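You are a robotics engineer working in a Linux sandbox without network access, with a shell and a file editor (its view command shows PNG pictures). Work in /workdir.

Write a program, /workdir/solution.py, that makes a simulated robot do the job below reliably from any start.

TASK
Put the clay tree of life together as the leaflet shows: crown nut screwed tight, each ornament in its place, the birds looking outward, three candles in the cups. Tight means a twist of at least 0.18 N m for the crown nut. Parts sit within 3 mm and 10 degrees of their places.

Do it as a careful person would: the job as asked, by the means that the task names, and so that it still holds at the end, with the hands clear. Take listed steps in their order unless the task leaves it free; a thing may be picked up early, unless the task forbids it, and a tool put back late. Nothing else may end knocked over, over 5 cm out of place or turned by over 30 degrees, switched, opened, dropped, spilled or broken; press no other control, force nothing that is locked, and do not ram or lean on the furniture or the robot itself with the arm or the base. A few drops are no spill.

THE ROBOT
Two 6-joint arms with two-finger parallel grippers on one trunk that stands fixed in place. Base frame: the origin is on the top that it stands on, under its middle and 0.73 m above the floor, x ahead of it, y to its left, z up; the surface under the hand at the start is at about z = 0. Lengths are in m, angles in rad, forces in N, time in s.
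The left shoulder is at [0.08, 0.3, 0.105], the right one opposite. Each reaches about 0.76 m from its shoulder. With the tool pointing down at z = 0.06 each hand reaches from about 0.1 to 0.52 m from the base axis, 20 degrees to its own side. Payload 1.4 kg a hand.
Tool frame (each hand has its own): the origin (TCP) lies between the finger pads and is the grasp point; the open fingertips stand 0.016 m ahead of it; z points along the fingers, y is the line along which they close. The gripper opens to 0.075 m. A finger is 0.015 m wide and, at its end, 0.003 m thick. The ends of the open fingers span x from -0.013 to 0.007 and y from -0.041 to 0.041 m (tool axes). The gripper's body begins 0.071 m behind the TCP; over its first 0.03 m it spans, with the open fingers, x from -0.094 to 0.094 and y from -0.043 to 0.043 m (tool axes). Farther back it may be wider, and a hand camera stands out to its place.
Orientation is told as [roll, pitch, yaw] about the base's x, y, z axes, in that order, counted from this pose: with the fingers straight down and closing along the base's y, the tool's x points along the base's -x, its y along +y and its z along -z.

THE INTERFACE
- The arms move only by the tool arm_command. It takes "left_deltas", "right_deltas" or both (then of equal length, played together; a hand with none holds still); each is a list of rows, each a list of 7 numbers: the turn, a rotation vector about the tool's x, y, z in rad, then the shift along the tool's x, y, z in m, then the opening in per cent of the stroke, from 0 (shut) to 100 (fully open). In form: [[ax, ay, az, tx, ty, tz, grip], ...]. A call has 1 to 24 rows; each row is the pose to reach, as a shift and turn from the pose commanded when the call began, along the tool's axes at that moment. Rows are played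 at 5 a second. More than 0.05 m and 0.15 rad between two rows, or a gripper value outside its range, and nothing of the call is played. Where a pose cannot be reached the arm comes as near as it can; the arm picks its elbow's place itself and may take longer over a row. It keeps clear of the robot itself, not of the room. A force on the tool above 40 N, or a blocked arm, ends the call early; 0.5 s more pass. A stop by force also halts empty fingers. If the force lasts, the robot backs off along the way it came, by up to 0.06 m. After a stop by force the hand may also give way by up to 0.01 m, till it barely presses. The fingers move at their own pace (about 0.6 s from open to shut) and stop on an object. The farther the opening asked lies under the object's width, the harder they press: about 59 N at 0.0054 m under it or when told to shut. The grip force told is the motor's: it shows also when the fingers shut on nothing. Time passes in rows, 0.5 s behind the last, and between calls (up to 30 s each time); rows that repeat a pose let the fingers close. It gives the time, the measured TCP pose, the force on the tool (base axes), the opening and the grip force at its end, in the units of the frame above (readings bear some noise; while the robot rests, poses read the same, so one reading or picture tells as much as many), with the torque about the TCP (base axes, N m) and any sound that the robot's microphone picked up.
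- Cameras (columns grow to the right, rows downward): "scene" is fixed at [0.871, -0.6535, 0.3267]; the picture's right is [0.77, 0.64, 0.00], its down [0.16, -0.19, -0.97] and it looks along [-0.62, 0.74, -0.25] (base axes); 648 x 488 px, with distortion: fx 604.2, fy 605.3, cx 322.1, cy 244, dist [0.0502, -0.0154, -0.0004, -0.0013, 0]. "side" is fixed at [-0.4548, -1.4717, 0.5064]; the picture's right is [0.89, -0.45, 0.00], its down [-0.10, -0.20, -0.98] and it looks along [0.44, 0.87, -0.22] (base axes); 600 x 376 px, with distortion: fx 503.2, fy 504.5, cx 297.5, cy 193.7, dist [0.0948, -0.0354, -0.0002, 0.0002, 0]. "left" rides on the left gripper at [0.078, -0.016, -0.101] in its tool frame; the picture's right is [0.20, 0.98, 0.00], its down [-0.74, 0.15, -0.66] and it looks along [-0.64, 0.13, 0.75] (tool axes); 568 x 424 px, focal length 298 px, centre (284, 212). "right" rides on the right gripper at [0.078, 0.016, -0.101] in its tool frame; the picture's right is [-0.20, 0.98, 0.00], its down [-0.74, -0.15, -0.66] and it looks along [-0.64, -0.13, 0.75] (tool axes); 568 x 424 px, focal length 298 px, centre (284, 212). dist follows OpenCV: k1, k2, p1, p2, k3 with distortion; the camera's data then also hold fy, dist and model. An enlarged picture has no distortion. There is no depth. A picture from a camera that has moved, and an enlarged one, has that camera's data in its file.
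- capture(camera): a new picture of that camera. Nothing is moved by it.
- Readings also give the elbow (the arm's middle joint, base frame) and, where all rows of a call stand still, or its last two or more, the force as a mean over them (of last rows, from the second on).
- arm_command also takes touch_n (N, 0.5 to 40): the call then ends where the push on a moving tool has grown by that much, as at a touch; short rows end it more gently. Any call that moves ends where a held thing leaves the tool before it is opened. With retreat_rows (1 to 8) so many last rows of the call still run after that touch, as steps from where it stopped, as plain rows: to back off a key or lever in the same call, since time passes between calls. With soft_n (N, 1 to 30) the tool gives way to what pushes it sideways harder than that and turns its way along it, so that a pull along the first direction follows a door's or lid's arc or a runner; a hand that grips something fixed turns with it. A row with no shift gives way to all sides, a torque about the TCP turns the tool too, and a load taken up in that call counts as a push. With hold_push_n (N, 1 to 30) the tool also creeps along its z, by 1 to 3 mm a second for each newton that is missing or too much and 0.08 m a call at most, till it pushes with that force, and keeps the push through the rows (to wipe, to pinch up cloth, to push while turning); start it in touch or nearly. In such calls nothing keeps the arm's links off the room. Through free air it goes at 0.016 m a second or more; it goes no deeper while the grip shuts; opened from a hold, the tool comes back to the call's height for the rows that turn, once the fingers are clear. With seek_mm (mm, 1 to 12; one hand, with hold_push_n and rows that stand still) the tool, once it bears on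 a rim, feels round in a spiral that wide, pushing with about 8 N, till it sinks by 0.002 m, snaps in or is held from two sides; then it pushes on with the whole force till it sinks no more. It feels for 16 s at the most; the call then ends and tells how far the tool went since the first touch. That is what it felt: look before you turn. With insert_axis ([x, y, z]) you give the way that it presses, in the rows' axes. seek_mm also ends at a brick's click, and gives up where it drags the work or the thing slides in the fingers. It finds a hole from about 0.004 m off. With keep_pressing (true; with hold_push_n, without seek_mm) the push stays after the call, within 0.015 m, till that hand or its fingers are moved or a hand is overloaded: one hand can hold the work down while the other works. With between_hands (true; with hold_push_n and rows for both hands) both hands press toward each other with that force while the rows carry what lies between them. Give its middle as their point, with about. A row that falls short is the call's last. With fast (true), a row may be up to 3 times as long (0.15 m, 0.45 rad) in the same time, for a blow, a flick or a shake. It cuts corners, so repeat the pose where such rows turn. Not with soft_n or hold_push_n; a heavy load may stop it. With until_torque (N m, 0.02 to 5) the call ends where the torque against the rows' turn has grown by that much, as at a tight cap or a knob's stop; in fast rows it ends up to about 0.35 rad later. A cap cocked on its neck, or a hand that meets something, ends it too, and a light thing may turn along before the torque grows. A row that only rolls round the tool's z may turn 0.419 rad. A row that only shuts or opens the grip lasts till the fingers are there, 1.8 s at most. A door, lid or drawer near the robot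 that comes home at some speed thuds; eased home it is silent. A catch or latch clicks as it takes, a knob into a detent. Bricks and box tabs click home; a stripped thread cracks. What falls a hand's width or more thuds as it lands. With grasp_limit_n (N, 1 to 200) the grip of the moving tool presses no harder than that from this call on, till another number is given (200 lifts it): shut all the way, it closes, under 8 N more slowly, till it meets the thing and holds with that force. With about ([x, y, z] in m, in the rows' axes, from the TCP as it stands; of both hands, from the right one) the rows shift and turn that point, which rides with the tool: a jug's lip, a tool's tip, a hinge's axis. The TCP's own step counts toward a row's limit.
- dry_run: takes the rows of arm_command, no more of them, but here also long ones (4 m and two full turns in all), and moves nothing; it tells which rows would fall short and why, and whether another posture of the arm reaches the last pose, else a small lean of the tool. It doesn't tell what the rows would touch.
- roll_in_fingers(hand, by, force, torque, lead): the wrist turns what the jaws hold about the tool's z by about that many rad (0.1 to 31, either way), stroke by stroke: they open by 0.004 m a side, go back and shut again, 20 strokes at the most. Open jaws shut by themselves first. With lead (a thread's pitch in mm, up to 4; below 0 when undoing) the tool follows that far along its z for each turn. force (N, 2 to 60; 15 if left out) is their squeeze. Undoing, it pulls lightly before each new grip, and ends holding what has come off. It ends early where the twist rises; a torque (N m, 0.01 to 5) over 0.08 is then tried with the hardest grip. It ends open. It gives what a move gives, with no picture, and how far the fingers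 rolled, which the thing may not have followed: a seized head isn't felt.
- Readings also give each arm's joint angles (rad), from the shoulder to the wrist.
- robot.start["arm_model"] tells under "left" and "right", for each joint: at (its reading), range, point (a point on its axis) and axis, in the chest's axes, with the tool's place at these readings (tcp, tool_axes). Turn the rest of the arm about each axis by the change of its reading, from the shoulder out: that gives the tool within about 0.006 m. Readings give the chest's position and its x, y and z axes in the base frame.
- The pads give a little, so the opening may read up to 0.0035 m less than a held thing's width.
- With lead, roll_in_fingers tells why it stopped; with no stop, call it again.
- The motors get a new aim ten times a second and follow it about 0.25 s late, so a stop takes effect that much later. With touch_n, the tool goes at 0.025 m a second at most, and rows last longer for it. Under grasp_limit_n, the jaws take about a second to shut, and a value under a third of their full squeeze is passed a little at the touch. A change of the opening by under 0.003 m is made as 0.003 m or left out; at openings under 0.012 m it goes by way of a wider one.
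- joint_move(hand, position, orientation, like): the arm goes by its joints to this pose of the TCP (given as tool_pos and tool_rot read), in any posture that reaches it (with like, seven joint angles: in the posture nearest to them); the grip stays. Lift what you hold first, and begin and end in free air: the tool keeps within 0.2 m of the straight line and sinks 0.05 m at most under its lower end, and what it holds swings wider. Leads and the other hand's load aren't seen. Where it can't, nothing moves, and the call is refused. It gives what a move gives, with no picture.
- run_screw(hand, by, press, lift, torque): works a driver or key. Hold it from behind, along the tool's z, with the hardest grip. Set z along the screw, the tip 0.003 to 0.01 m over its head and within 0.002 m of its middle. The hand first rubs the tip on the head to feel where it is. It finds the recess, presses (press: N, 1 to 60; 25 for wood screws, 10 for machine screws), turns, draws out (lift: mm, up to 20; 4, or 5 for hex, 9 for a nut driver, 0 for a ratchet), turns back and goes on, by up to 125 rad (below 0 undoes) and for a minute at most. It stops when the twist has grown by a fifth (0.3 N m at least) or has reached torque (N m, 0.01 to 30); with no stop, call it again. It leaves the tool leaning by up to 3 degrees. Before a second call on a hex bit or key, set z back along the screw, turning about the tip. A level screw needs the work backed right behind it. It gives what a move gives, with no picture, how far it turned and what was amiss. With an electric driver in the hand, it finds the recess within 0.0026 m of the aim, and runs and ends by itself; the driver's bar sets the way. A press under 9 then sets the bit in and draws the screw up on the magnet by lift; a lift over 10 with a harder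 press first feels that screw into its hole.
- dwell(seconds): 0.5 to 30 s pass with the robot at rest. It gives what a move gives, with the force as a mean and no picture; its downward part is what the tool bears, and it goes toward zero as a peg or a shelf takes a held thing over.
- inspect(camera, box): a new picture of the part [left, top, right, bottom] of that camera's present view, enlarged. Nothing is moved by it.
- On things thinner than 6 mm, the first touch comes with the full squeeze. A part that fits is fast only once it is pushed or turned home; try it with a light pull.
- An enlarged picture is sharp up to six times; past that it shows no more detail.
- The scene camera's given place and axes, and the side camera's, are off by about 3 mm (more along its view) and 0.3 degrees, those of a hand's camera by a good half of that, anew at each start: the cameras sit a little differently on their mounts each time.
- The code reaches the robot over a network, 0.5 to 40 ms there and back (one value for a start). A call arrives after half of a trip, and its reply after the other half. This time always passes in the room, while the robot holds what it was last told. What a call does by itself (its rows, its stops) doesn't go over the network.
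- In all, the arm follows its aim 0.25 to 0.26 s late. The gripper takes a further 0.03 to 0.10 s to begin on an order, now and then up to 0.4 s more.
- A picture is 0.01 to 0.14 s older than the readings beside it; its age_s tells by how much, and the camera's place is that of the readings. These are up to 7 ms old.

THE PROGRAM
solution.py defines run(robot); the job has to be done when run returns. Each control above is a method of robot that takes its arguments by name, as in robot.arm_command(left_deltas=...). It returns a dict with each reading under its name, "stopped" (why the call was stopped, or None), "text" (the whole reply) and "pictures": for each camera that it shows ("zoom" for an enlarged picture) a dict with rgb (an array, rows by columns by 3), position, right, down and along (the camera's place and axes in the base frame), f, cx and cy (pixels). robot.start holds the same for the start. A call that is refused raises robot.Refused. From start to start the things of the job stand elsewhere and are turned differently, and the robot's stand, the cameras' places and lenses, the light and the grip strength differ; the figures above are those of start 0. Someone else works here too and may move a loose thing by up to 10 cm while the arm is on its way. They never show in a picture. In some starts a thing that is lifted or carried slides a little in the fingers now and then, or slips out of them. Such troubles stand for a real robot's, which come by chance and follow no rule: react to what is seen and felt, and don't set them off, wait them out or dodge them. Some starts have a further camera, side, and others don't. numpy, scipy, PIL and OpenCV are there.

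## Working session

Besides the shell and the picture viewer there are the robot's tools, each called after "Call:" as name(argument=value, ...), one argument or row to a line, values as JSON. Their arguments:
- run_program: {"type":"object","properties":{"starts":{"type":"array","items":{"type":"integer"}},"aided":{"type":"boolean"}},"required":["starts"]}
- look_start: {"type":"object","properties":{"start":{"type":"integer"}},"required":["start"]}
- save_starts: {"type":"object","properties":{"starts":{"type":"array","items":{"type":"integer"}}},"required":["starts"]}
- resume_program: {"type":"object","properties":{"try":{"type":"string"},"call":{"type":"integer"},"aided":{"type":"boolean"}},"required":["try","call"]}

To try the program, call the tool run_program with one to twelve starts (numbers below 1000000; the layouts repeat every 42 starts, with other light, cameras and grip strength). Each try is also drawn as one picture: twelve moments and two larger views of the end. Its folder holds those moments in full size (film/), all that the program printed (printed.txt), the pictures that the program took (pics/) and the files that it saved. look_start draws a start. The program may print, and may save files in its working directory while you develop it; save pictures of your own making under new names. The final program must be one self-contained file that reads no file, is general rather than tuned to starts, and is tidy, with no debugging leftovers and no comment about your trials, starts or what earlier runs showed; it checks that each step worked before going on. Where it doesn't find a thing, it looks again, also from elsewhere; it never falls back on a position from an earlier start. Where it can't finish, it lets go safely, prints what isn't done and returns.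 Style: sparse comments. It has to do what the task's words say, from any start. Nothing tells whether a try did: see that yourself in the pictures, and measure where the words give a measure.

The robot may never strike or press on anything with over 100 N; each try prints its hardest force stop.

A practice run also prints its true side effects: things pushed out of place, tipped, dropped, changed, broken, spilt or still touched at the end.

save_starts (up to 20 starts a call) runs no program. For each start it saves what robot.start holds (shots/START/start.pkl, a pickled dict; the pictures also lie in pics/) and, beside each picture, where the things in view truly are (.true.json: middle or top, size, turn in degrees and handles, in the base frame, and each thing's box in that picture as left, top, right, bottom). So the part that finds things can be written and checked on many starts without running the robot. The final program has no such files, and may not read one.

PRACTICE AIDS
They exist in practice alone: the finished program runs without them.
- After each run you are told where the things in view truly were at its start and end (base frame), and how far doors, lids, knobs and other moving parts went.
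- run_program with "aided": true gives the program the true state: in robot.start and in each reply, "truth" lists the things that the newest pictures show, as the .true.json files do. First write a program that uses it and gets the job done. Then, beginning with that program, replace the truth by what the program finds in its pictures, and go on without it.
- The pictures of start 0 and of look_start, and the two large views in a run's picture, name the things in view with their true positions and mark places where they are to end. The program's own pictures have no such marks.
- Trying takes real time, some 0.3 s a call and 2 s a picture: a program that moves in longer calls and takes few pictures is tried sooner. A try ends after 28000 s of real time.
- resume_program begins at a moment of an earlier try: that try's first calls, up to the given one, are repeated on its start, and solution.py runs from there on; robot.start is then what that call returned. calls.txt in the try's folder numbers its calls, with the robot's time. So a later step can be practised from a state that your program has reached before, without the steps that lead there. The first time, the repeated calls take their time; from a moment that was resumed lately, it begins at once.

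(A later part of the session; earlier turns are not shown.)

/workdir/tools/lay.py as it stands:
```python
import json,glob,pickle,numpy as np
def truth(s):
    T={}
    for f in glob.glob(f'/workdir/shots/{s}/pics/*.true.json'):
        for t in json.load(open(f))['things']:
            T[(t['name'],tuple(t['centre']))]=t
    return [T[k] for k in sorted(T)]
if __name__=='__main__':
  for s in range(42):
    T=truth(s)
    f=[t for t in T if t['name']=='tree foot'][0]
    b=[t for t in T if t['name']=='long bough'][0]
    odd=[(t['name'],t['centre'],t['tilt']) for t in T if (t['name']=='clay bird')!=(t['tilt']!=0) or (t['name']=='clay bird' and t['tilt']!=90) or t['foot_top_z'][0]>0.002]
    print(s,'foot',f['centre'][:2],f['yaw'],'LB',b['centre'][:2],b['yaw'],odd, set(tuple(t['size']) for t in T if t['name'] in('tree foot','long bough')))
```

```bash
cd /workdir && cat src/i_job.py
```

```text
# ---------------------------------------------------------------- the job

Leg = namedtuple("Leg", "cost arm thing grasp width end")


def leaflet_steps(kinds):
    """The leaflet's steps (mm). The foot's -y is its front and its -x the left."""
    def step(name, kind, host, at, depth, yaw=0.0):
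        steps.append(Place(name, kinds[kind], pose(spin(2, yaw), np.array(at) * MM), host, depth * MM))
        return steps[-1]

    steps = []
    base = step("foot", "foot", None, (0, 0, 0), 0)
    sides = (("left", -1), ("right", 1))
    for kind, row, y in (("pomegranate", "front", -41), ("cactus", "back", 41)):
        for side, s in sides:
            step(f"{row} {side} {kind}", kind, base, (36 * s, y, 21.6), 15.3)
    long = step("long bough", "long bough", base, (0, 0, 50.5), 98.5)
    for kind, (side, s) in zip(("pink flower", "orange flower"), sides):
        step(kind, kind, long, (90 * s, 0, 18.5), 15.3)
    middle = step("bead", "bead", base, (0, 0, 76.3), 72.7)
    short = step("short bough", "short bough", base, (0, 0, 112.2), 36.8)
    crown = step("crown nut", "crown nut", base, (0, 0, 144), 5)
    for low, high in ((long, middle), (middle, short), (short, crown)):
        low.above, high.below = high, low
    for kind, (side, s) in zip(("teal bird", "yellow bird"), sides):
        step(kind, kind, short, (52 * s, 0, 26.5), 15, np.pi * (s < 0))
    step("top candle", "candle", crown, (0, 0, 18), 16)
    for side, s in sides:
        step(f"{side} candle", "candle", long, (135 * s, 0, 38), 16)
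    return steps


class Job(Hands):
    """Chooses the acts, and takes stock after a trouble."""

    def __init__(self, robot):
        super().__init__(robot)
        self.steps = leaflet_steps(self.kinds)
        self.named = {place.name: place for place in self.steps}
        self.kit = [place.kind for place in self.steps]
        self.surveyed = self.stand_chosen = self.tight = self.reviewed = False
        self.turns = Counter()

    def loose(self):
        return [t for t in self.things if t.host is None and t is not self.foot]

    def ghosts(self, before=None):
        """The parts that are still to come, up to a place."""
        return [Thing(p.kind, p.pose) for p in itertools.takewhile(lambda p: p is not before, self.steps) if not p.part]

    def free_spots(self, thing, count):
        """Random poses on the table, away from everything and from the tree to come, and how unwelcome each is."""
        kind, rng = thing.kind, self.rng
        lays, laid = map(np.array, zip(*kind.lays, (kind.resting(thing.pose[:3, :3]), 6.5)))
        pick = rng.integers(len(lays), size=20 * count)
        at = rng.uniform([0.13, -0.5, 0], [0.48, 0.5, 0], (len(pick), 3))
        spots = pose(spin(2, rng.uniform(0, 2 * np.pi, len(pick))), at) @ lays[pick]
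        ghosts = [g for g in self.ghosts() if thing is not self.foot]
        X = apply(spots, kind.balls[::3])
        free = (distances(self.standing(thing) + ghosts, X, 0.0) > 0.032) & (self.unseen.kind.beyond(X).max(1) < -0.02)
        free = np.flatnonzero(free)[:count]
        crowd = 0.04 - distances([t for t in self.loose() if t is not thing], at[free, None], 0.05)
        return spots[free], laid[pick[free]] + 15 * crowd

    def route(self, thing, place, direct, batches, without=()):
        """The first leg of the cheapest way to a place: straight there, or to a spot from where it goes on better."""
        kind, things = thing.kind, self.obstacles(thing, *without)
        ways, extra = place.ways()
        later = things + self.ghosts(place)
        holds = kind.holds + (kind.spare_holds(thing.pose) if batches and thing.pose[2, 2] < 0.9 else [])
        unease = self.unease(holds)
        taking = np.array([self.costs(arm, holds, thing.pose @ kind.copies, self.rise_for(thing), things) for arm in self.arms])
        take = taking.min(2) + unease + self.whim((2, 1))
        put = np.array([(self.costs(arm, holds, ways, place.rise, later) + extra).min(1) for arm in self.arms])
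        put[:, len(kind.holds):] = np.inf
        wanted = np.isfinite(np.minimum(take, put))
        totals, ends = [take + put + (0 if direct else np.inf)], [place]
        for _ in range(batches * bool(np.isfinite(take.min()))):
            spots, laid = self.free_spots(thing, 40)
            poses = (spots[:, None] @ kind.copies).reshape(-1, 4, 4)
            there = np.array([self.costs(arm, holds, poses, 0.025, later, w) for arm, w in zip(self.arms, wanted)])
            there = there.reshape(*take.shape, len(spots), len(kind.copies)).min(3)
            onward = (there + (put + unease)[..., None]).min((0, 1))
            onward = np.minimum(onward, 9 + 2 * there.min(1).clip(0, 2).sum(0))
            totals += list(np.moveaxis(take[..., None] + there + onward + laid + 1.0, 2, 0))
            ends += [Place("free spot", kind, spot) for spot in spots]
            if np.min(totals) < 6.5:
                break
        k, a, g = np.unravel_index(np.argmin(totals), np.shape(totals))
        return Leg(totals[k][a, g], self.arms[a], thing, kind.copies[np.argmin(taking[a, g])] @ holds[g].grasp, holds[g].width, ends[k])

    def carry(self, leg):
        self.take(leg.arm, leg.thing, leg.grasp, leg.width)
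        if leg.end.on is None:
            return self.set_down(leg.arm, leg.end)
        for tries_left in (2, 1, 0):
            try:
                return self.insert(leg.arm, leg.end)
            except Trouble as trouble:
                if not (leg.arm.load and tries_left) or isinstance(trouble, NoWay):
                    raise
            self.withdraw(leg.arm)
            self.find_foot()
            self.look_at_load(leg.arm)

    def shut_in(self, thing, ghost):
        """Whether a part to come would touch a loose thing or keep the hands from it."""
        def access(things):
            return min(self.costs(arm, thing.kind.holds, thing.pose @ thing.kind.copies, 0.025, things).min() for arm in self.arms)

        if norm(thing.centre - ghost.centre) > thing.kind.radius + ghost.kind.radius + 0.1:
            return False
        if distances([ghost], thing.balls[None], 0.0)[0] < 0.006 + 0.12 * ghost.kind.radius:
            return True
        rest = self.fixed() + [t for t in self.things if t.host or t is self.foot and t.kind is not ghost.kind]
        cost = access(rest + [ghost])
        return cost > 2.5 and cost > access(rest) + 1

    def move_aside(self, things):
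        """Moves the first of the things that can be moved; tells whether there was one."""
        for thing in things:
            leg = self.route(thing, next(p for p in self.steps[::-1] if p.kind is thing.kind), False, 3)
            if np.isfinite(leg.cost):
                self.carry(leg)
                return True
        return False

    def fill(self, place):
        """Makes one move toward filling a place."""
        if not any(t.kind is place.kind for t in self.things if t.host is None):
            self.seek(0.45)
        parts, ghost = [t for t in self.things if t.kind is place.kind and t.host is None], Thing(place.kind, place.pose)
        others = [t for t in self.loose() if t not in parts]
        if not parts:
            raise Trouble(f"no {place.kind.name} is to be found")
        if self.move_aside(t for t in others if self.shut_in(t, ghost)):
            return
        if any(distances([ghost], t.balls[None], 0.0)[0] < 0.002 for t in others):
            raise NoWay("a thing that cannot be moved is in the way")
        for batches, enough in ((0, 4.5), (4, np.inf)):
            leg = min((self.route(t, place, True, batches) for t in parts), key=lambda leg: leg.cost)
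            if leg.cost < enough:
                return self.carry(leg)
        near = sorted(others, key=lambda t: min(norm(t.centre - u.centre) for u in parts + [ghost]) - t.kind.radius)[:4]
        for without in [[t] for t in near] + [near]:
            if any(np.isfinite(self.route(t, place, True, 2, without).cost) for t in parts) and self.move_aside(without):
                return
        for thing in parts:
            self.forget(thing)
        raise NoWay(f"the {place.kind.name} cannot be reached")

    def choose_stand(self):
        """Where the foot is to stand: facing the robot, handy for both arms, with little to be cleared away."""
        grid = np.mgrid[0.18:0.42:0.012, -0.18:0.181:0.012, -120:-59:15].reshape(3, -1).T
        facing = pose(spin(2, -np.pi / 2))
        stands = np.concatenate([[self.foot.kind.like(self.foot.pose, facing)], pose(spin(2, grid[:, 2] * DEG), grid * [1, 1, 0])])
        x, y, moved = stands[:, 0, 3], stands[:, 1, 3], np.arange(len(stands)) > 0
        cost = ((x - 0.29) / 0.11) ** 4 + (y / 0.13) ** 2 + ((heading(stands) + np.pi / 2) / 0.7) ** 2 + moved + self.whim(len(x))
        base, boughs = apply(stands, np.zeros((1, 3)) + 0.01 * EZ), apply(stands, np.outer(np.linspace(-0.14, 0.14, 9), EX) + 0.075 * EZ)
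        rim = base + np.c_[disc(0, 0, 0.074, 24), np.zeros(24)]
        cost += 50 * moved * (distances(self.fixed(), rim, 0.0) < 0.012) + 50 * (distances(self.fixed(), boughs, 0.025) < 0.015)
        cost += 40 * (0.04 - distances([t for t in self.fixed() if "rack" not in t.kind.name], boughs, 0.11)).clip(0.0)
        for thing in self.loose():
            upright = thing.kind.pinned and thing.pose[2, 2] > 0.9
            local = apply(inv(stands), thing.balls[::4])
            under = ((np.abs(local[..., 0]) < 0.18) & (np.abs(local[..., 1]) < 0.045)).any(1)
            late = self.kit.index(thing.kind) > self.steps.index(self.named["long bough"])
            cost += (0.8 + 1.2 * upright) * (moved & (np.linalg.norm(local[..., :2], axis=-1).min(1) < 0.095) | under & late)
        self.steps[0].seat, self.stand_chosen = stands[np.argmin(cost)], True

    def stand_foot(self, place):
        if not self.stand_chosen:
            self.choose_stand()
        off = gap(self.foot.kind.like(self.foot.pose, place.pose), place.pose)
        if norm(off[3:]) > 0.015 or abs(off[2]) > 0.15:
            return self.fill(place)
        self.move(self.foot, levelled(self.foot.kind.like(self.foot.pose, place.pose), self.foot.kind.centre / 4))
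        if norm(self.foot.pose[:3, 3] - self.arms[0].sightings[-1][3][:3, 3]) > 0.04:
            self.learn_both(3)
        place.part = self.foot

    def screw(self, place):
        self.tighten(place)
        self.tight = True

    def straighten(self, place):
        self.turns[place] += 1
        self.face(place)

    def check(self, place, trusted=True):
        """Looks at a placed part from up to three sides. One that is not on its seat counts as loose or lost."""
        thing, tried = place.part, []
        for arm in sorted(self.arms * 2, key=lambda arm: self.rng.random())[:3]:
            self.park(self.other(arm))
            Q, rays = self.viewpoints(arm, thing.centre, 0.18, 0.45, [thing], (10, 55))
            cost = 0.3 * np.linalg.norm((Q - arm.q) * JOINT_EFFORT, axis=1) + sum(3 * rays @ ray for ray, _ in tried)
            if len(Q) and self.visit(arm, Q[np.argmin(cost)]):
                good, fit = self.sits(self.sight([arm], place, thing, True), place)
                if good:
                    return
                tried.append((rays[np.argmin(cost)], fit))
        if tried or not trusted:
            thing.host, plain = None, [fit for _, fit in tried if fit.score > 0.55]
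            if plain:
                self.move(thing, max(plain, key=lambda fit: fit.score).pose)
            else:
                self.forget(thing)
            for p in self.steps:
                if p.part and p.part.carried_by(thing):
                    p.part = None

    def review(self, _):
        """Looks the finished tree over with both hands, and more closely at what stays in doubt."""
        doubtful, middle = self.steps[1:], self.foot.centre + 0.03 * EZ
        for arm in self.arms:
            self.park(self.other(arm))
            Q, rays = self.viewpoints(arm, middle, 0.3, 0.45, self.things, (25, 55))
            cost = 0.3 * np.linalg.norm((Q - arm.q) * JOINT_EFFORT, axis=1) + 2 * np.abs(rays @ self.foot.pose[:3, 0])
            if len(Q) and self.visit(arm, Q[np.argmin(cost)]):
                view = self.look(arm, np.vstack([p.part.points for p in self.steps]), 0.01)
                doubtful = [p for p in doubtful if not self.sits([view], p)[0]]
        for place in doubtful:
            if place.part:
                self.check(place)
        self.reviewed = self.next_task()[0] == self.review

    # ------------------------------------------------------------ after a trouble

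    def withdraw(self, arm):
        """Takes an arm home, with its load if it has one, and sets its command anew."""
        if arm.load and distances(self.standing(arm.load), arm.load.balls[None], 0.0)[0] < 0.004:
            self.bear(arm, arm.load.pose, self.rise_for(arm.load))
        self.travel(arm, arm.home)
        arm.jump(arm.home)
        self.follow_up(arm, True)

    def lay_aside(self, arm):
        spots, laid = self.free_spots(arm.load, 300)
        poses = (spots[:, None] @ arm.load.kind.copies).reshape(-1, 4, 4)
        cost = self.holding_costs(arm, poses, 0.025).reshape(len(spots), -1).min(1) + laid
        self.set_down(arm, Place("free spot", arm.load.kind, spots[np.argmin(cost)]))

    def seek(self, spread):
        """Looks for what is lost: first in the places where it may have dropped in, then on the table."""
        near = self.lost_at
        for place in self.steps[1:]:
            if place.way is not None and not place.part and place.on.part and place.kind in self.missing():
                place.part = Thing(place.kind, place.pose @ place.way)
                place.part.host = place.on.part
                self.things.append(place.part)
                self.check(place, False)
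        self.shades = self.ghosts() if self.steps[0].part else []
        try:
            with self.wary(0.085):
                self.search(near, spread)
        finally:
            self.shades = []
        self.fence_in()

    def recover(self, place):
        """Frees the hands, then finds again the foot, the part last worked on and whatever is lost."""
        with self.wary(0.085):
            for arm in sorted(self.arms, key=lambda arm: arm.load is not None):
                self.withdraw(arm)
        self.find_foot()
        for arm in self.arms:
            if arm.load:
                self.lay_aside(arm)
        if place.on and place.part:
            self.check(place)
        if self.surveyed and self.missing():
            self.seek(0.12)
        self.stand_chosen = False

    # ------------------------------------------------------------ the course of the work

    def begin(self, _):
        for arm in self.arms:
            arm.jump(arm.home)
        self.survey()
        self.surveyed = True

    def next_task(self):
        if not self.surveyed:
            return self.begin, self.steps[0]
        for place in self.steps:
            if not place.part:
                return (self.fill if place.on else self.stand_foot), place
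            if place is self.named["crown nut"] and not self.tight:
                return self.screw, place
            free_to_turn = self.turns[place] < 8 if place.above is None else self.turns[place] < 2 and not place.above.part
            if place.on and free_to_turn and abs(place.askew) > 4.5 * DEG:
                return self.straighten, place
        return self.review, self.steps[0]

    def work(self):
        """Works through the steps, trying other ways after a trouble, till all is done or it has been tried enough."""
        acts, troubles, shaken = Counter(), Counter(), None
        while not self.reviewed and sum(troubles.values()) < 50:
            task, place = (self.recover, shaken) if shaken else self.next_task()
            acts[place] += 1
            if acts[place] > 40 or troubles[place] > 12:
                break
            self.failures = troubles[place]
            try:
                task(place)
                shaken = None
            except (Trouble, self.robot.Refused) as trouble:
                print(f"{place.name}: {trouble}")
                troubles[place] += 1
                shaken = place

    def finish(self):
        """Lets go of what is still held, takes the hands away and tells what is not done."""
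        for arm in self.arms:
            with suppress(Trouble, self.robot.Refused):
                if arm.load:
                    self.lay_aside(arm)
            with suppress(Trouble, self.robot.Refused):
                self.park(arm)
        left = [p.name for p in self.steps if not p.part or p.on and abs(p.askew) > 10 * DEG]
        left += ["tightening the crown nut"] * (not self.tight)
        print("Not done: " + ", ".join(left) if left else "The tree of life is put together.")


def run(robot):
    job = Job(robot)
    try:
        job.work()
    finally:
        job.finish()
```

```bash
cd /workdir && cat tools/fake.py tools/offline.py tools/harness.py tools/batch.sh
```

```text
# kinematic stand-in for the robot, for logic tests. exec after the solution's source.
import pickle,sys
sys.path.insert(0,'/workdir/tools')
from lay import truth as _truth
_RGB={BLUE:(50,65,140),PINK:(200,55,105),GREEN:(45,115,55),RED:(180,45,38),ORANGE:(215,85,30),YELLOW:(200,180,50),TEAL:(50,135,140),PURPLE:(105,45,150),WOOD:(225,200,150),GREY:(215,215,210),DARK:(35,35,35),METAL:(130,125,115)}
_N={'tree foot':'foot','long bough':'long bough','short bough':'short bough','clay pomegranate':'pomegranate','clay cactus':'cactus','clay flower':['pink flower','orange flower'],'clay bird':['teal bird','yellow bird'],'purple candle':'candle','trunk bead':'bead','crown nut':'crown nut'}
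def finger0(side,_c={}):
    cuts = [(16, -5.5, 6, 2.2), (-16, -30, 8, 6.5), (-32, -44, 9.5, 12), (-50, -88, 12, 22), (-62, -94, 14, 28)]
    if side not in _c: _c[side]=[Piece(DARK, [(x, side * y, z) for z, x0, x1, thick in pair for x in (x0, x1) for y in (0, thick)]) for pair in zip(cuts, cuts[1:])]
    return _c[side]
def fake_things(K,s):
    import os
    f=f'/workdir/worlds/{s}.pkl'
    if os.path.exists(f): return [Thing(K[n],T) for n,T in pickle.load(open(f,'rb'))]
    LEAF=pickle.load(open('/workdir/tmp/leaflets.pkl','rb')); LEAF[0]=(np.array([0.54,0,0]),1); LEAF[13]=(np.array([0.54,-0.3,0]),1)
    out=[]; rng=np.random.default_rng(s); cnt={}
    for t in _truth(s):
        n=_N[t['name']]
        if isinstance(n,list): cnt[t['name']]=i=cnt.get(t['name'],s)+1; n=n[i%2]
        k=K[n]; R=spin(2,t['yaw']*DEG)@spin(0,t['tilt']*DEG*(rng.choice([-1,1]) if 'bird' in n else 1))
        out.append(Thing(k,shifted(k.resting(R),[*t['centre'][:2],0])))
    for n,p in pickle.load(open('/workdir/tmp/racks.pkl','rb'))[s].items():
        for d in sorted(itertools.product(np.arange(-6,7)*.003,repeat=2),key=norm):
            r=Thing(K[n],pose(None,p+[*d,0]))
            if min(distances([r],t.balls[None],0.)[0] for t in out if not(s==24 and 'bird' in t.kind.name and t.pose[2,2]>.9))>0.001: break
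        out.append(r)
    return out+[Thing(K['leaflet'],pose(None,[*LEAF[s][0][:2],0]))]
class Fake:
    class Refused(Exception): pass
    def __init__(f,s,K,seed=0,quiet=False,slip=0.0,shove=0.0):
        f.rng=np.random.default_rng(1000*seed+s); f.K=K; f.things=fake_things(K,s); S=pickle.load(open(f'/workdir/shots/{s}/start.pkl','rb'))
        f.t=0; f.calls=0; f.pics=0; f.arm={}; f.hits=[]; f.events=[]; f.slip=slip; f.shove=shove; f.turned=0; f.squeeze=0; f.tight=False; f.twist=0
        class NR:
            start=S
            def capture(_,camera): return S
        for h in HANDS:
            a=Arm(NR(),h); a.assume(FLAWS+FLAW_SPREAD*f.rng.normal(size=24)*np.r_[[.5]*3,[.8]*3,[.5]*18]); a.cmd=forward(h,a.reading); a.held=None; f.arm[h]=a
        f.scene=View(S['pictures']['scene'])
        f.start=f.reply(); f.start['pictures']={c:f.capture(c)['pictures'][c] for c in ('left','right','scene')}; f.start['truth']=_truth(s)
    def reply(f,stopped=None):
        r=dict(stopped=stopped,text='',time_s=f.t); f.calls+=1
        for h,a in f.arm.items():
            T=forward(h,a.reading); r[h+'_tool_pos']=T[:3,3].round(4).tolist(); r[h+'_tool_rot']=Rotation.from_matrix(T[:3,:3]@DOWN).as_euler('xyz').round(3).tolist()
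            r[h+'_grip_width']=a.opening; r[h+'_ft_force']=r[h+'_mean force']=[0,0,0]; r[h+'_wrist_torque']=[0,0,f.twist]; r[h+'_gripper_force']=0
        return r
    def render(f,camera,box=None):
        f.pics+=1
        a=f.arm.get(camera); v0=a.wide if a else f.scene; told=forward(camera,a.reading)@a.told_lens if a else v0.pose; true=a.tool@a.lens if a else v0.pose
        z=1 if box is None else v0.size[0]/(box[2]-box[0]); c=v0.centre if box is None else (v0.centre-box[:2])*z
        w,h=v0.size; pic=dict(rgb=np.zeros((h//2,w//2,3)),position=told[:3,3],right=told[:3,0],down=told[:3,1],along=told[:3,2],f=v0.f*z/2,cx=c[0]/2,cy=c[1]/2)
        v=View(pic); v.pose=true; rays=v.rays(np.stack(np.meshgrid(np.arange(w//2)+.5,np.arange(h//2)+.5),-1)).astype(np.float32)
        im=np.zeros((h//2,w//2,3),np.float32)+(170,122,78); near=np.zeros(im.shape[:2],np.float32)
        for sh,T in [([slab(GREY,[(0,2),(3,2),(151.5,259),(148.5,259)],-210.5,210.5)] if t.kind.name=='leaflet' else t.kind.shape,t.pose) for t in f.things]+[([Piece(RED,[(15.2*np.cos(a+b),15.2*np.sin(a+b),26+z) for b,z in((-.14,0),(.14,0),(0,2.2),(0,-2.2))]+[(14*np.cos(a),14*np.sin(a),26)]) for a in np.arange(10)*np.pi/5],t.pose) for t in f.things if t.kind.name=='crown nut']+([(finger0(k),T) for k,(_,T) in zip((1,-1),a.fingers())]+a.fingers()[2:] if a else []):
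            for o in outlines(v,sh,T):
                if not o.whole and o.colour!=DARK: continue
                m=np.zeros(near.shape,np.uint8); cv2.fillConvexPoly(m,np.clip((o.polygon-.5)*8,-1e6,1e6).round().astype(np.int32),1,shift=3); i=np.nonzero(m)
                if not len(i[0]): continue
                d=(rays[i]@o.front.astype(np.float32)).min(1); k=(d>near[i])&(d>(rays[i]@o.back.astype(np.float32)).max(1)); i=(i[0][k],i[1][k]); near[i]=d[k]; im[i]=_RGB[o.colour]
        im=cv2.resize(im,(int(w),int(h)),interpolation=cv2.INTER_LINEAR)
        return dict(pic,rgb=im.astype(np.uint8),f=v0.f*z,cx=c[0],cy=c[1],**({} if a else dict(dist=[0]*5,fy=v0.f*z)))
    def capture(f,camera): return dict(pictures={camera:f.render(camera)})
    def inspect(f,camera,box): return dict(pictures={'zoom':f.render(camera,np.array(box,float))})
    def dwell(f,seconds): f.t+=seconds; return f.reply()
    def carry(f,thing,T):
        D=T@inv(thing.pose)
        for t in f.things:
            if t.carried_by(thing): t.pose=D@t.pose
    def seats(f,thing):
        for t in f.things:
            n=t.kind.name
            if t is thing or t.carried_by(thing): continue
            m=thing.kind.name
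            if m in('long bough','bead','short bough','crown nut'):
                if n=='foot': yield t,t.pose@pose(None,[0,0,{'long bough':.0505,'bead':.0763,'short bough':.1122,'crown nut':max(.1382,.144-f.turned/2/np.pi*.001)}[m]])
            elif m=='candle':
                for p in {'long bough':[(.135,0,.038),(-.135,0,.038)],'crown nut':[(0,0,.018)]}.get(n,[]): yield t,t.pose@pose(None,p)
            elif m!='foot':
                for p in {'foot':[(x,y,.0215) for x in(-.036,.036) for y in(-.041,.041)],'long bough':[(.09,0,.0188),(-.09,0,.0188)],'short bough':[(.052,0,.0265),(-.052,0,.0265)]}.get(n,[]): yield t,t.pose@pose(None,p)
    def release(f,a,dropped=False):
        t=a.held[0]; a.held=None; was=t.host; t.host=None
        for host,S in f.seats(t):
            e=t.pose[:3,3]-S[:3,3]
            if norm(e[:2])<0.003 and -0.006<e[2]<(0.1 if t.kind.name in('long bough','bead','short bough') else 0.012) and t.pose[2,2]>0.97:
                yaw=heading(t.pose)
                if 'bough' in t.kind.name: yaw=heading(S)+np.clip(wrap(2*(yaw-heading(S)))/2,-.15,.15)+(np.pi if abs(wrap(yaw-heading(S)))>1.6 else 0)
                f.carry(t,pose(spin(2,yaw),S[:3,3])); t.host=host; was or f.events.append(('seated',t.kind.name,(e*1e3).round(1).tolist())); return
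        low=apply(t.pose,t.kind.points)[:,2].min(); c=t.centre
        if low>0.01: f.events.append(('DROP',t.kind.name,round(low,3))); c=c+f.rng.normal(size=3)*0.02*(t.kind.radius<0.05)
        else: f.events.append(('table',t.kind.name,round(low,4)))
        up=t.pose[2,:3]; k=t.kind
        if k.round and k.shank>0.012 and (low>0.01 or up[2]<0.999): u=unit([up[0]+1e-3,up[1],0])*.98+[0,0,-.1 if up[2]<0 else .1]
        elif 'bird' in k.name: u=EY*np.sign(up[1]+1e-9)
        else: u=EZ if up[2]>0.7 else unit([up[0],up[1],0])
        R=swing(t.pose[:3,:3]@unit(u),EZ)@t.pose[:3,:3]; f.carry(t,shifted(k.resting(R),[c[0],c[1],0]))
    def go(f,a,T,grip=None):
        q,room=inverse(a.hand,T); q=np.clip(q,JOINT_LOW,JOINT_HIGH); lag=FRICTION_LAG; q=q+f.rng.normal(size=6)*6e-4*(np.abs(T-a.cmd).max()>1e-9); a.cmd=T
        a.reading=np.clip(a.reading,q-lag,q+lag); stop=None
        if a.held:
            t,G=a.held; before=heading(t.pose); f.carry(t,a.tool@G)
            if t.kind.name=='crown nut' and t.host:
                f.turned+=wrap(before-heading(t.pose)); over=f.turned-5.8*2*np.pi
                t.pose=pose(spin(2,heading(t.pose)),[*t.host.pose[:2,3],max(.1382,.144-f.turned/2/np.pi*.001)])
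                if over>0:
                    f.turned-=over
                    if f.squeeze>25: P=t.pose; f.carry(t.host,swivelled(t.host.pose,-over)); t.pose=P; f.tight=True; f.twist=0.38
            if f.rng.random()<f.slip and a.tool[2,3]>0.06 and not t.host:
                if f.rng.random()<0.3: f.release(a,True); a.opening=0; stop='the held thing left the tool'
                else: a.held=(t,nudged(G,f.rng.normal(size=6)*[0,.08,0,.002,0,.002],np.zeros(3))); f.events.append(('slid',t.kind.name))
        elif grip and f.rng.random()<f.shove:
            t=min([t for t in f.things if t.kind.colour is not None and t.host is None],key=lambda t:norm(t.centre-a.tool[:3,3]))
            for _ in range(20):
                P=nudged(t.pose,np.r_[0,0,f.rng.normal()*.3,f.rng.uniform(-.07,.07,2),0]); X=apply(P,t.kind.balls)
                if norm(t.centre-a.tool[:3,3])>0.1 and 0.1<P[0,3]<0.5 and distances([u for u in f.things if not u.carried_by(t)],X[None],0.)[0]>0.015: f.carry(t,P); f.events.append(('shoved',t.kind.name)); break
        if grip is not None:
            w=grip*STROKE/100
            if a.held and w>a.opening+0.001: f.release(a)
            if not a.held and w<a.opening:
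                for t in f.things:
                    if t.kind.colour is None: continue
                    X=apply(inv(a.tool)@t.pose,t.kind.field.skin); k=(X[:,2]<0.016)&(X[:,2]>-0.02)&(X[:,0]<0.007)&(X[:,0]>-0.006-(0.016-X[:,2])*0.76)&(np.abs(X[:,1])<a.opening/2+.001)
                    if k.sum()>3 and np.ptp(X[k,1])>w:
                        w=np.ptp(X[k,1])-0.001; off=(X[k,1].max()+X[k,1].min())/2
                        if t.host is None: f.carry(t,shifted(t.pose,-off*a.tool[:3,1]))
                        a.held=(t,inv(a.tool)@t.pose); t.host or f.events.append(('grip',t.kind.name,round(off*1e3,1))); break
            if not a.held or w>a.opening-0.1: a.opening=max(w,a.opening) if (a.held and grip==0 and w==0) else w
        others=[t for t in f.things if not(a.held and t.carried_by(a.held[0]))]
        X,r=a.balls(a.q,a.opening); r=r-np.where(r>0.006,0.005,0)
        for t in others:
            d=distances([t],X[None],r)[0]
            if d<-0.0015: f.hits.append((round(f.t,1),a.hand,t.kind.name,round(d,4)))
        if (X[:,2]-r).min()<-0.002: f.hits.append((round(f.t,1),a.hand,'table',round((X[:,2]-r).min(),4)))
        return stop
    def arm_command(f,left_deltas=None,right_deltas=None,**kw):
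        stop=None; f.squeeze=kw.get('grasp_limit_n',f.squeeze); f.twist=0
        for h,rows in (('left',left_deltas),('right',right_deltas)):
            if rows is None: continue
            a=f.arm[h]; rows=np.array(rows); T0=a.cmd; P=[np.eye(4)]+[pose(turn(r[:3]),r[3:6]) for r in rows]
            if not 1<=len(rows)<=24 or any(norm(gap(A,B)[:3])>(0.45 if kw.get('fast') else 0.15) or norm(gap(A,B)[3:])>(0.15 if kw.get('fast') else 0.05) for A,B in zip(P,P[1:])): raise f.Refused('row too long')
            for D,r in zip(P[1:],rows):
                f.t+=0.2; stop=f.go(a,T0@D,r[6])
                if stop: break
        f.t+=0.5; return f.reply(stop)
    def joint_move(f,hand,position,orientation,like=None):
        f.t+=2.5; f.go(f.arm[hand],pose(Rotation.from_euler('xyz',orientation).as_matrix()@DOWN,position)); return f.reply()
"""offline.py start [seed slip shove]: runs solution.py on the stand-in"""
import sys,os,time,shutil
os.environ['OMP_NUM_THREADS']=os.environ['OPENBLAS_NUM_THREADS']='1'
SRC=os.environ.get('SRC','/workdir/solution.py'); s=int(sys.argv[1]); d=f'/workdir/tmp/off{s}'; shutil.rmtree(d,ignore_errors=True); os.makedirs(d); os.chdir(d)
exec(compile(open(SRC).read(),SRC,'exec')); exec(compile(open('/workdir/tools/fake.py').read(),'/workdir/tools/fake.py','exec'))
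_a=[float(v) for v in sys.argv[2:]]+[0,0,0]
FAKE=Fake(s,make_kinds(),int(_a[0]),slip=_a[1],shove=_a[2]); _t=time.time()
run(FAKE)
print('EVENTS',FAKE.events); print('HITS',len(FAKE.hits),FAKE.hits[:8]); print('start',s,'sim',round(FAKE.t),'calls',FAKE.calls,'pics',FAKE.pics,'real',round(time.time()-_t))

_F=[t for t in FAKE.things if t.kind.name=='foot'][0]; _P=_F.kind.like(_F.pose,pose(spin(2,-np.pi/2)))
_st=leaflet_steps(FAKE.K); _st[0].seat=_P; _bad=[]
for p in _st[1:]:
    if p.name=='crown nut': p.seat[2,3]=.1382
    c=[t for t in FAKE.things if t.kind is p.kind and t.host and norm(t.pose[:3,3]-p.pose[:3,3])<0.003 and t.kind.apart(t.pose,p.pose)<10*DEG]
    if c: p.part=Thing(p.kind,p.kind.like(c[0].pose,p.pose))
    else: _bad.append(p.name)
print('RESULT',s,'OK' if not _bad and FAKE.tight else 'FAIL',_bad,FAKE.tight)


# ---- development harness
import pickle, time, base64, zlib, os, sys, traceback
np.set_printoptions(precision=1, suppress=True, linewidth=190)
SHOTS = []; T00 = time.time(); JOB = None; DRAW = True
LOG = open('log.txt', 'w')
def log(*a): print(*a, file=LOG, flush=True)
def draw(view, items, name):
    SHOTS.append(name)
    if not DRAW: return
    im = view.rgb[:, :, ::-1].astype(np.uint8).copy()
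    for k, (s, T) in enumerate(items):
        h = view.hands + [o for j, (s2, P) in enumerate(list(items)) if j != k for o in outlines(view, s2, P)]
        X, n, a, b = contour(view, s, T, h, 5)
        for p in view.pixels(X): cv2.circle(im, (int(p[0] * 16 - 8), int(p[1] * 16 - 8)), 14, (255, 255, 255), -1, cv2.LINE_AA, 4)
    cv2.imwrite(f"d{len(SHOTS):04d}_{name.replace(' ', '_')}.jpg", im, [cv2.IMWRITE_JPEG_QUALITY, 80])
class Counted:
    def __init__(s, robot): s._r = robot; s.n = 0; s.t = 0; s.pics = 0
    def __getattr__(s, k):
        f = getattr(s._r, k)
        if k in ('start', 'Refused'): return f
        def g(**kw):
            r = f(**kw); s.n += 1; s.t = r.get('time_s', s.t); s.last = r; s.pics += k in ('capture', 'inspect')
            if r.get('stopped'): log('   !! STOP', s.n, r['stopped'])
            for l in r.get('text', '').split('\n'):
                if 'sound' in l or 'heard' in l: log('   !! SOUND', s.n, l)
            return r
        return g
def save_state(job, name):
    ix = lambda t: job.things.index(t) if t in job.things else None
    st = dict(things=[(t.kind.name, t.pose, ix(t.host)) for t in job.things], fixtures=[(t.kind.name, t.pose) for t in job.fixtures], fence=job.unseen.kind.fence,
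              parts=[(ix(p.part), p.seat) for p in job.steps], flags={k: getattr(job, k) for k in ('surveyed', 'stand_chosen', 'tight', 'lost_at')},
              arms=[{k: v for k, v in a.__dict__.items() if k in ('flaws', 'aim', 'bias', 'sense', 'grip', 'told_lens', 'sightings', 'held', 'screen', 'window')} for a in job.arms],
              loads=[ix(a.load) for a in job.arms], call=job.robot.n, rng=job.rng.bit_generator.state)
    pickle.dump(st, open(f'state_{job.robot.n:04d}_{name.replace(" ", "_")}.pkl', 'wb'))
def load_state(job, st):
    job.things = [Thing(job.kinds[n], T) for n, T, h in st['things']]; job.fixtures = [Thing(job.kinds[n], T) for n, T in st['fixtures']]
    job.unseen.kind.fence = st['fence']; at = lambda k: None if k is None else job.things[k]
    for t, s in zip(job.things, st['things']): t.host = at(s[2])
    for p, (k, seat) in zip(job.steps, st['parts']):
        p.part = at(k)
        if p.name in ('foot', 'crown nut'): p.seat = seat
    job.foot = job.things[0]; job.__dict__.update(st['flags']); job.rng.bit_generator.state = st['rng']
    for a, d, k in zip(job.arms, st['arms'], st['loads']): a.__dict__.update(d); a.assume(a.flaws); a.load = at(k)
    job.robot.n = st['call'] + 2
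_recognise = recognise
def recognise(patches, kinds, others):
    r = _recognise(patches, kinds, others); score, kind, T = r
    name = f"rec{len(patches)} {kind.name if kind else None} {score:.2f}"
    if kind:
        draw(patches[-1].view, [(kind.shape, T)], name)
        log('     ', len(SHOTS), name, apply(T, kind.centre) * 1e3, 'tilt', round(angle(T[:3, 2], EZ) / DEG), 'low', round(apply(T, kind.points)[:, 2].min() * 1e3, 1))
    return r
_find_board = find_board
def find_board(views, masks, corners, places):
    score, T = _find_board(views, masks, corners, places); log('   board', corners[2] * 1e3, round(score, 2), T[:3, 3] * 1e3, round(heading(T) / DEG, 1))
    return score, T
_find_disc = find_disc
def find_disc(view):
    r = _find_disc(view); log('      disc', round(r[0], 2), r[1] * 1e3); return r
_calibrate = calibrate
def calibrate(arm, foot, movable):
    r = _calibrate(arm, foot, movable); log('      calib', arm.hand, len(arm.sightings), 'worst', round(r[1], 1), r[0][:3, 3] * 1e3); return r
_fit = Table.fit
def fit(self, views, thing, belief, reaches):
    f = _fit(self, views, thing, belief, reaches); who = sys._getframe(1).f_code.co_name; c = thing.kind.centre
    if who != 'spot_foot' or f.score > 0.5:
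        n0 = len(SHOTS) + 1
        if who != 'anchored' or f.score < 0.4:
            for v in (views[-1:] if who == 'locate' else views if who != 'follow_host' or f.score < 0.4 else []): draw(v, [(thing.kind.shape, f.pose)], f'{who} {thing.kind.name} {f.score:.2f}')
        P = thing.kind.like(f.pose, thing.pose)
        log('      ', who, thing.kind.name, len(views), round(f.score, 2), 'deg', gap(thing.pose, P)[:3] / DEG, 'mm', (apply(P, c) - thing.centre) * 1e3, f'd{n0}' if len(SHOTS) >= n0 else '', f'c{self.robot.n}')
    return f
Table.fit = fit
def traced(cls, name, before=None, after=None):
    f = getattr(cls, name)
    def g(*a, **k):
        if before: before(*a, **k)
        r = f(*a, **k)
        if after: after(r, *a, **k)
        return r
    setattr(cls, name, g)
def stamp(job): return f'[call {job.robot.n} t {job.robot.t:.0f} real {time.time() - T00:.0f}]'
def tiltof(G): return round(angle(G[:3, 2], -EZ) / DEG)
for _n in ('begin', 'fill', 'stand_foot', 'screw', 'straighten', 'review', 'recover'):
    traced(Job, _n, lambda job, place, _n=_n: (log(_n.upper(), place.name, stamp(job)), save_state(job, _n + '_' + place.name)))
traced(Job, 'carry', lambda job, leg: log('  carry', leg.thing.kind.name, leg.thing.centre * 1e3, 'tilt', round(angle(leg.thing.pose[:3, 2], EZ) / DEG), leg.arm.hand, 'cost', round(leg.cost, 2), 'w', leg.width * 1e3, 'in part', tiltof(leg.grasp), 'on table', tiltof(leg.thing.pose @ leg.grasp), '->', leg.end.name, leg.end.pose[:3, 3] * 1e3, stamp(job)))
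traced(Job, 'choose_stand', None, lambda r, job: log('  stand', job.foot.pose[:3, 3] * 1e3, round(heading(job.foot.pose) / DEG), '->', job.steps[0].seat[:3, 3] * 1e3, round(heading(job.steps[0].seat) / DEG)))
traced(Job, 'bear', None, lambda r, job, arm, goal, h, *a, **k: log('    bear', round(h * 1e3, 1), 'off', (arm.load.pose[:3, 3] - goal[:3, 3] - h * EZ) * 1e3, 'tilt', round(angle(arm.load.pose[:3, 2], goal[:3, 2]) / DEG, 1), 'F', arm.reply[arm.hand + '_ft_force'], 'w', round(arm.opening * 1e3, 1)))
traced(Job, 'post', None, lambda r, job, arm, point, *a: log('    post', len(r), ((r[-1].tool @ r[-1].lens)[:3, 3] - point) * 1e3, 'own', ((arm.tool @ arm.lens)[:3, 3] - point) * 1e3, stamp(job)))
traced(Job, 'best_stroke', None, lambda r, job, thing, *a: log('    stroke', r[0].hand, 'w', r[2] * 1e3, 'tilt', tiltof(r[1]), 'by', round(r[3] / DEG)))
traced(Job, 'swivel', None, lambda r, job, arm, start, axis, a0, a, *_, **k: log('    swivel', round(a / DEG), 'off', gap(swivelled(start, a, axis), arm.tool)[3:] * 1e3, 'F', arm.reply[arm.hand + '_ft_force'], 'T', arm.reply[arm.hand + '_wrist_torque'], 'z', round(arm.tool[2, 3] * 1e3, 1)) if a else None)
traced(Job, 'nut_dots', None, lambda r, job, *a: log('    dots', round(abs(r), 3), round(np.angle(r) / DEG / 10, 1), 'tree', round(heading(job.foot.pose) / DEG, 1), job.foot.pose[:2, 3] * 1e3))
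traced(Job, 'thread_left', None, lambda r, job, *a: log('    thread left', round(r * 1e3, 2), stamp(job)))
for _n in ('search', 'find_foot', 'learn_both', 'lay_aside', 'check', 'set_down', 'insert', 'descend'): traced(Job, _n, lambda job, *a, _n=_n: log('   ', _n, stamp(job)))
traced(Job, 'search', None, lambda r, job, *a: log('   searched: missing', [k.name for k in job.missing()], 'unsure', [t.kind.name for t in job.things if t.glimpse], stamp(job)))
_pinch = Hands.pinch
def pinch(arm, width, squeeze):
    try: _pinch(arm, width, squeeze)
    finally: log('    pinch', round(width * 1e3, 1), '->', round(arm.opening * 1e3, 1), arm.reply[arm.hand + '_gripper_force'])
Hands.pinch = staticmethod(pinch)
TROUBLES = []; MAXT = 8
def _tinit(self, *a):
    TROUBLES.append(type(self))
    if TROUBLES.count(Trouble) > MAXT: log('ABORT', *a); JOB.reviewed = True
    Exception.__init__(self, *a); log('  !! TROUBLE', type(self).__name__, *a, [f.name for f in traceback.extract_stack()[-7:-1] if f.name != 'g'], stamp(JOB))
Trouble.__init__ = _tinit
def setup(robot):
    global JOB
    JOB = job = Job(Counted(robot))
    if STATE: load_state(job, pickle.loads(zlib.decompress(base64.b64decode(STATE))))
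    return job
def run(robot):
    job = setup(robot)
    try: job.work()
    finally:
        job.finish(); save_state(job, 'end'); print(stamp(job), 'pics', job.robot.pics)
#!/bin/bash
# batch.sh tag "starts" [seed slip shove]
cd /workdir; tag=$1; cp solution.py tmp/sol_$tag.py; sed -i 's/DRAW = True/DRAW = False/' tmp/sol_$tag.py; mkdir -p tmp/b_$tag
for s in $2; do SRC=/workdir/tmp/sol_$tag.py timeout 900 nice python tools/offline.py $s $3 $4 $5 > tmp/b_$tag/$s.txt 2>&1; cp tmp/off$s/log.txt tmp/b_$tag/$s.log; done
touch tmp/b_$tag/done
```

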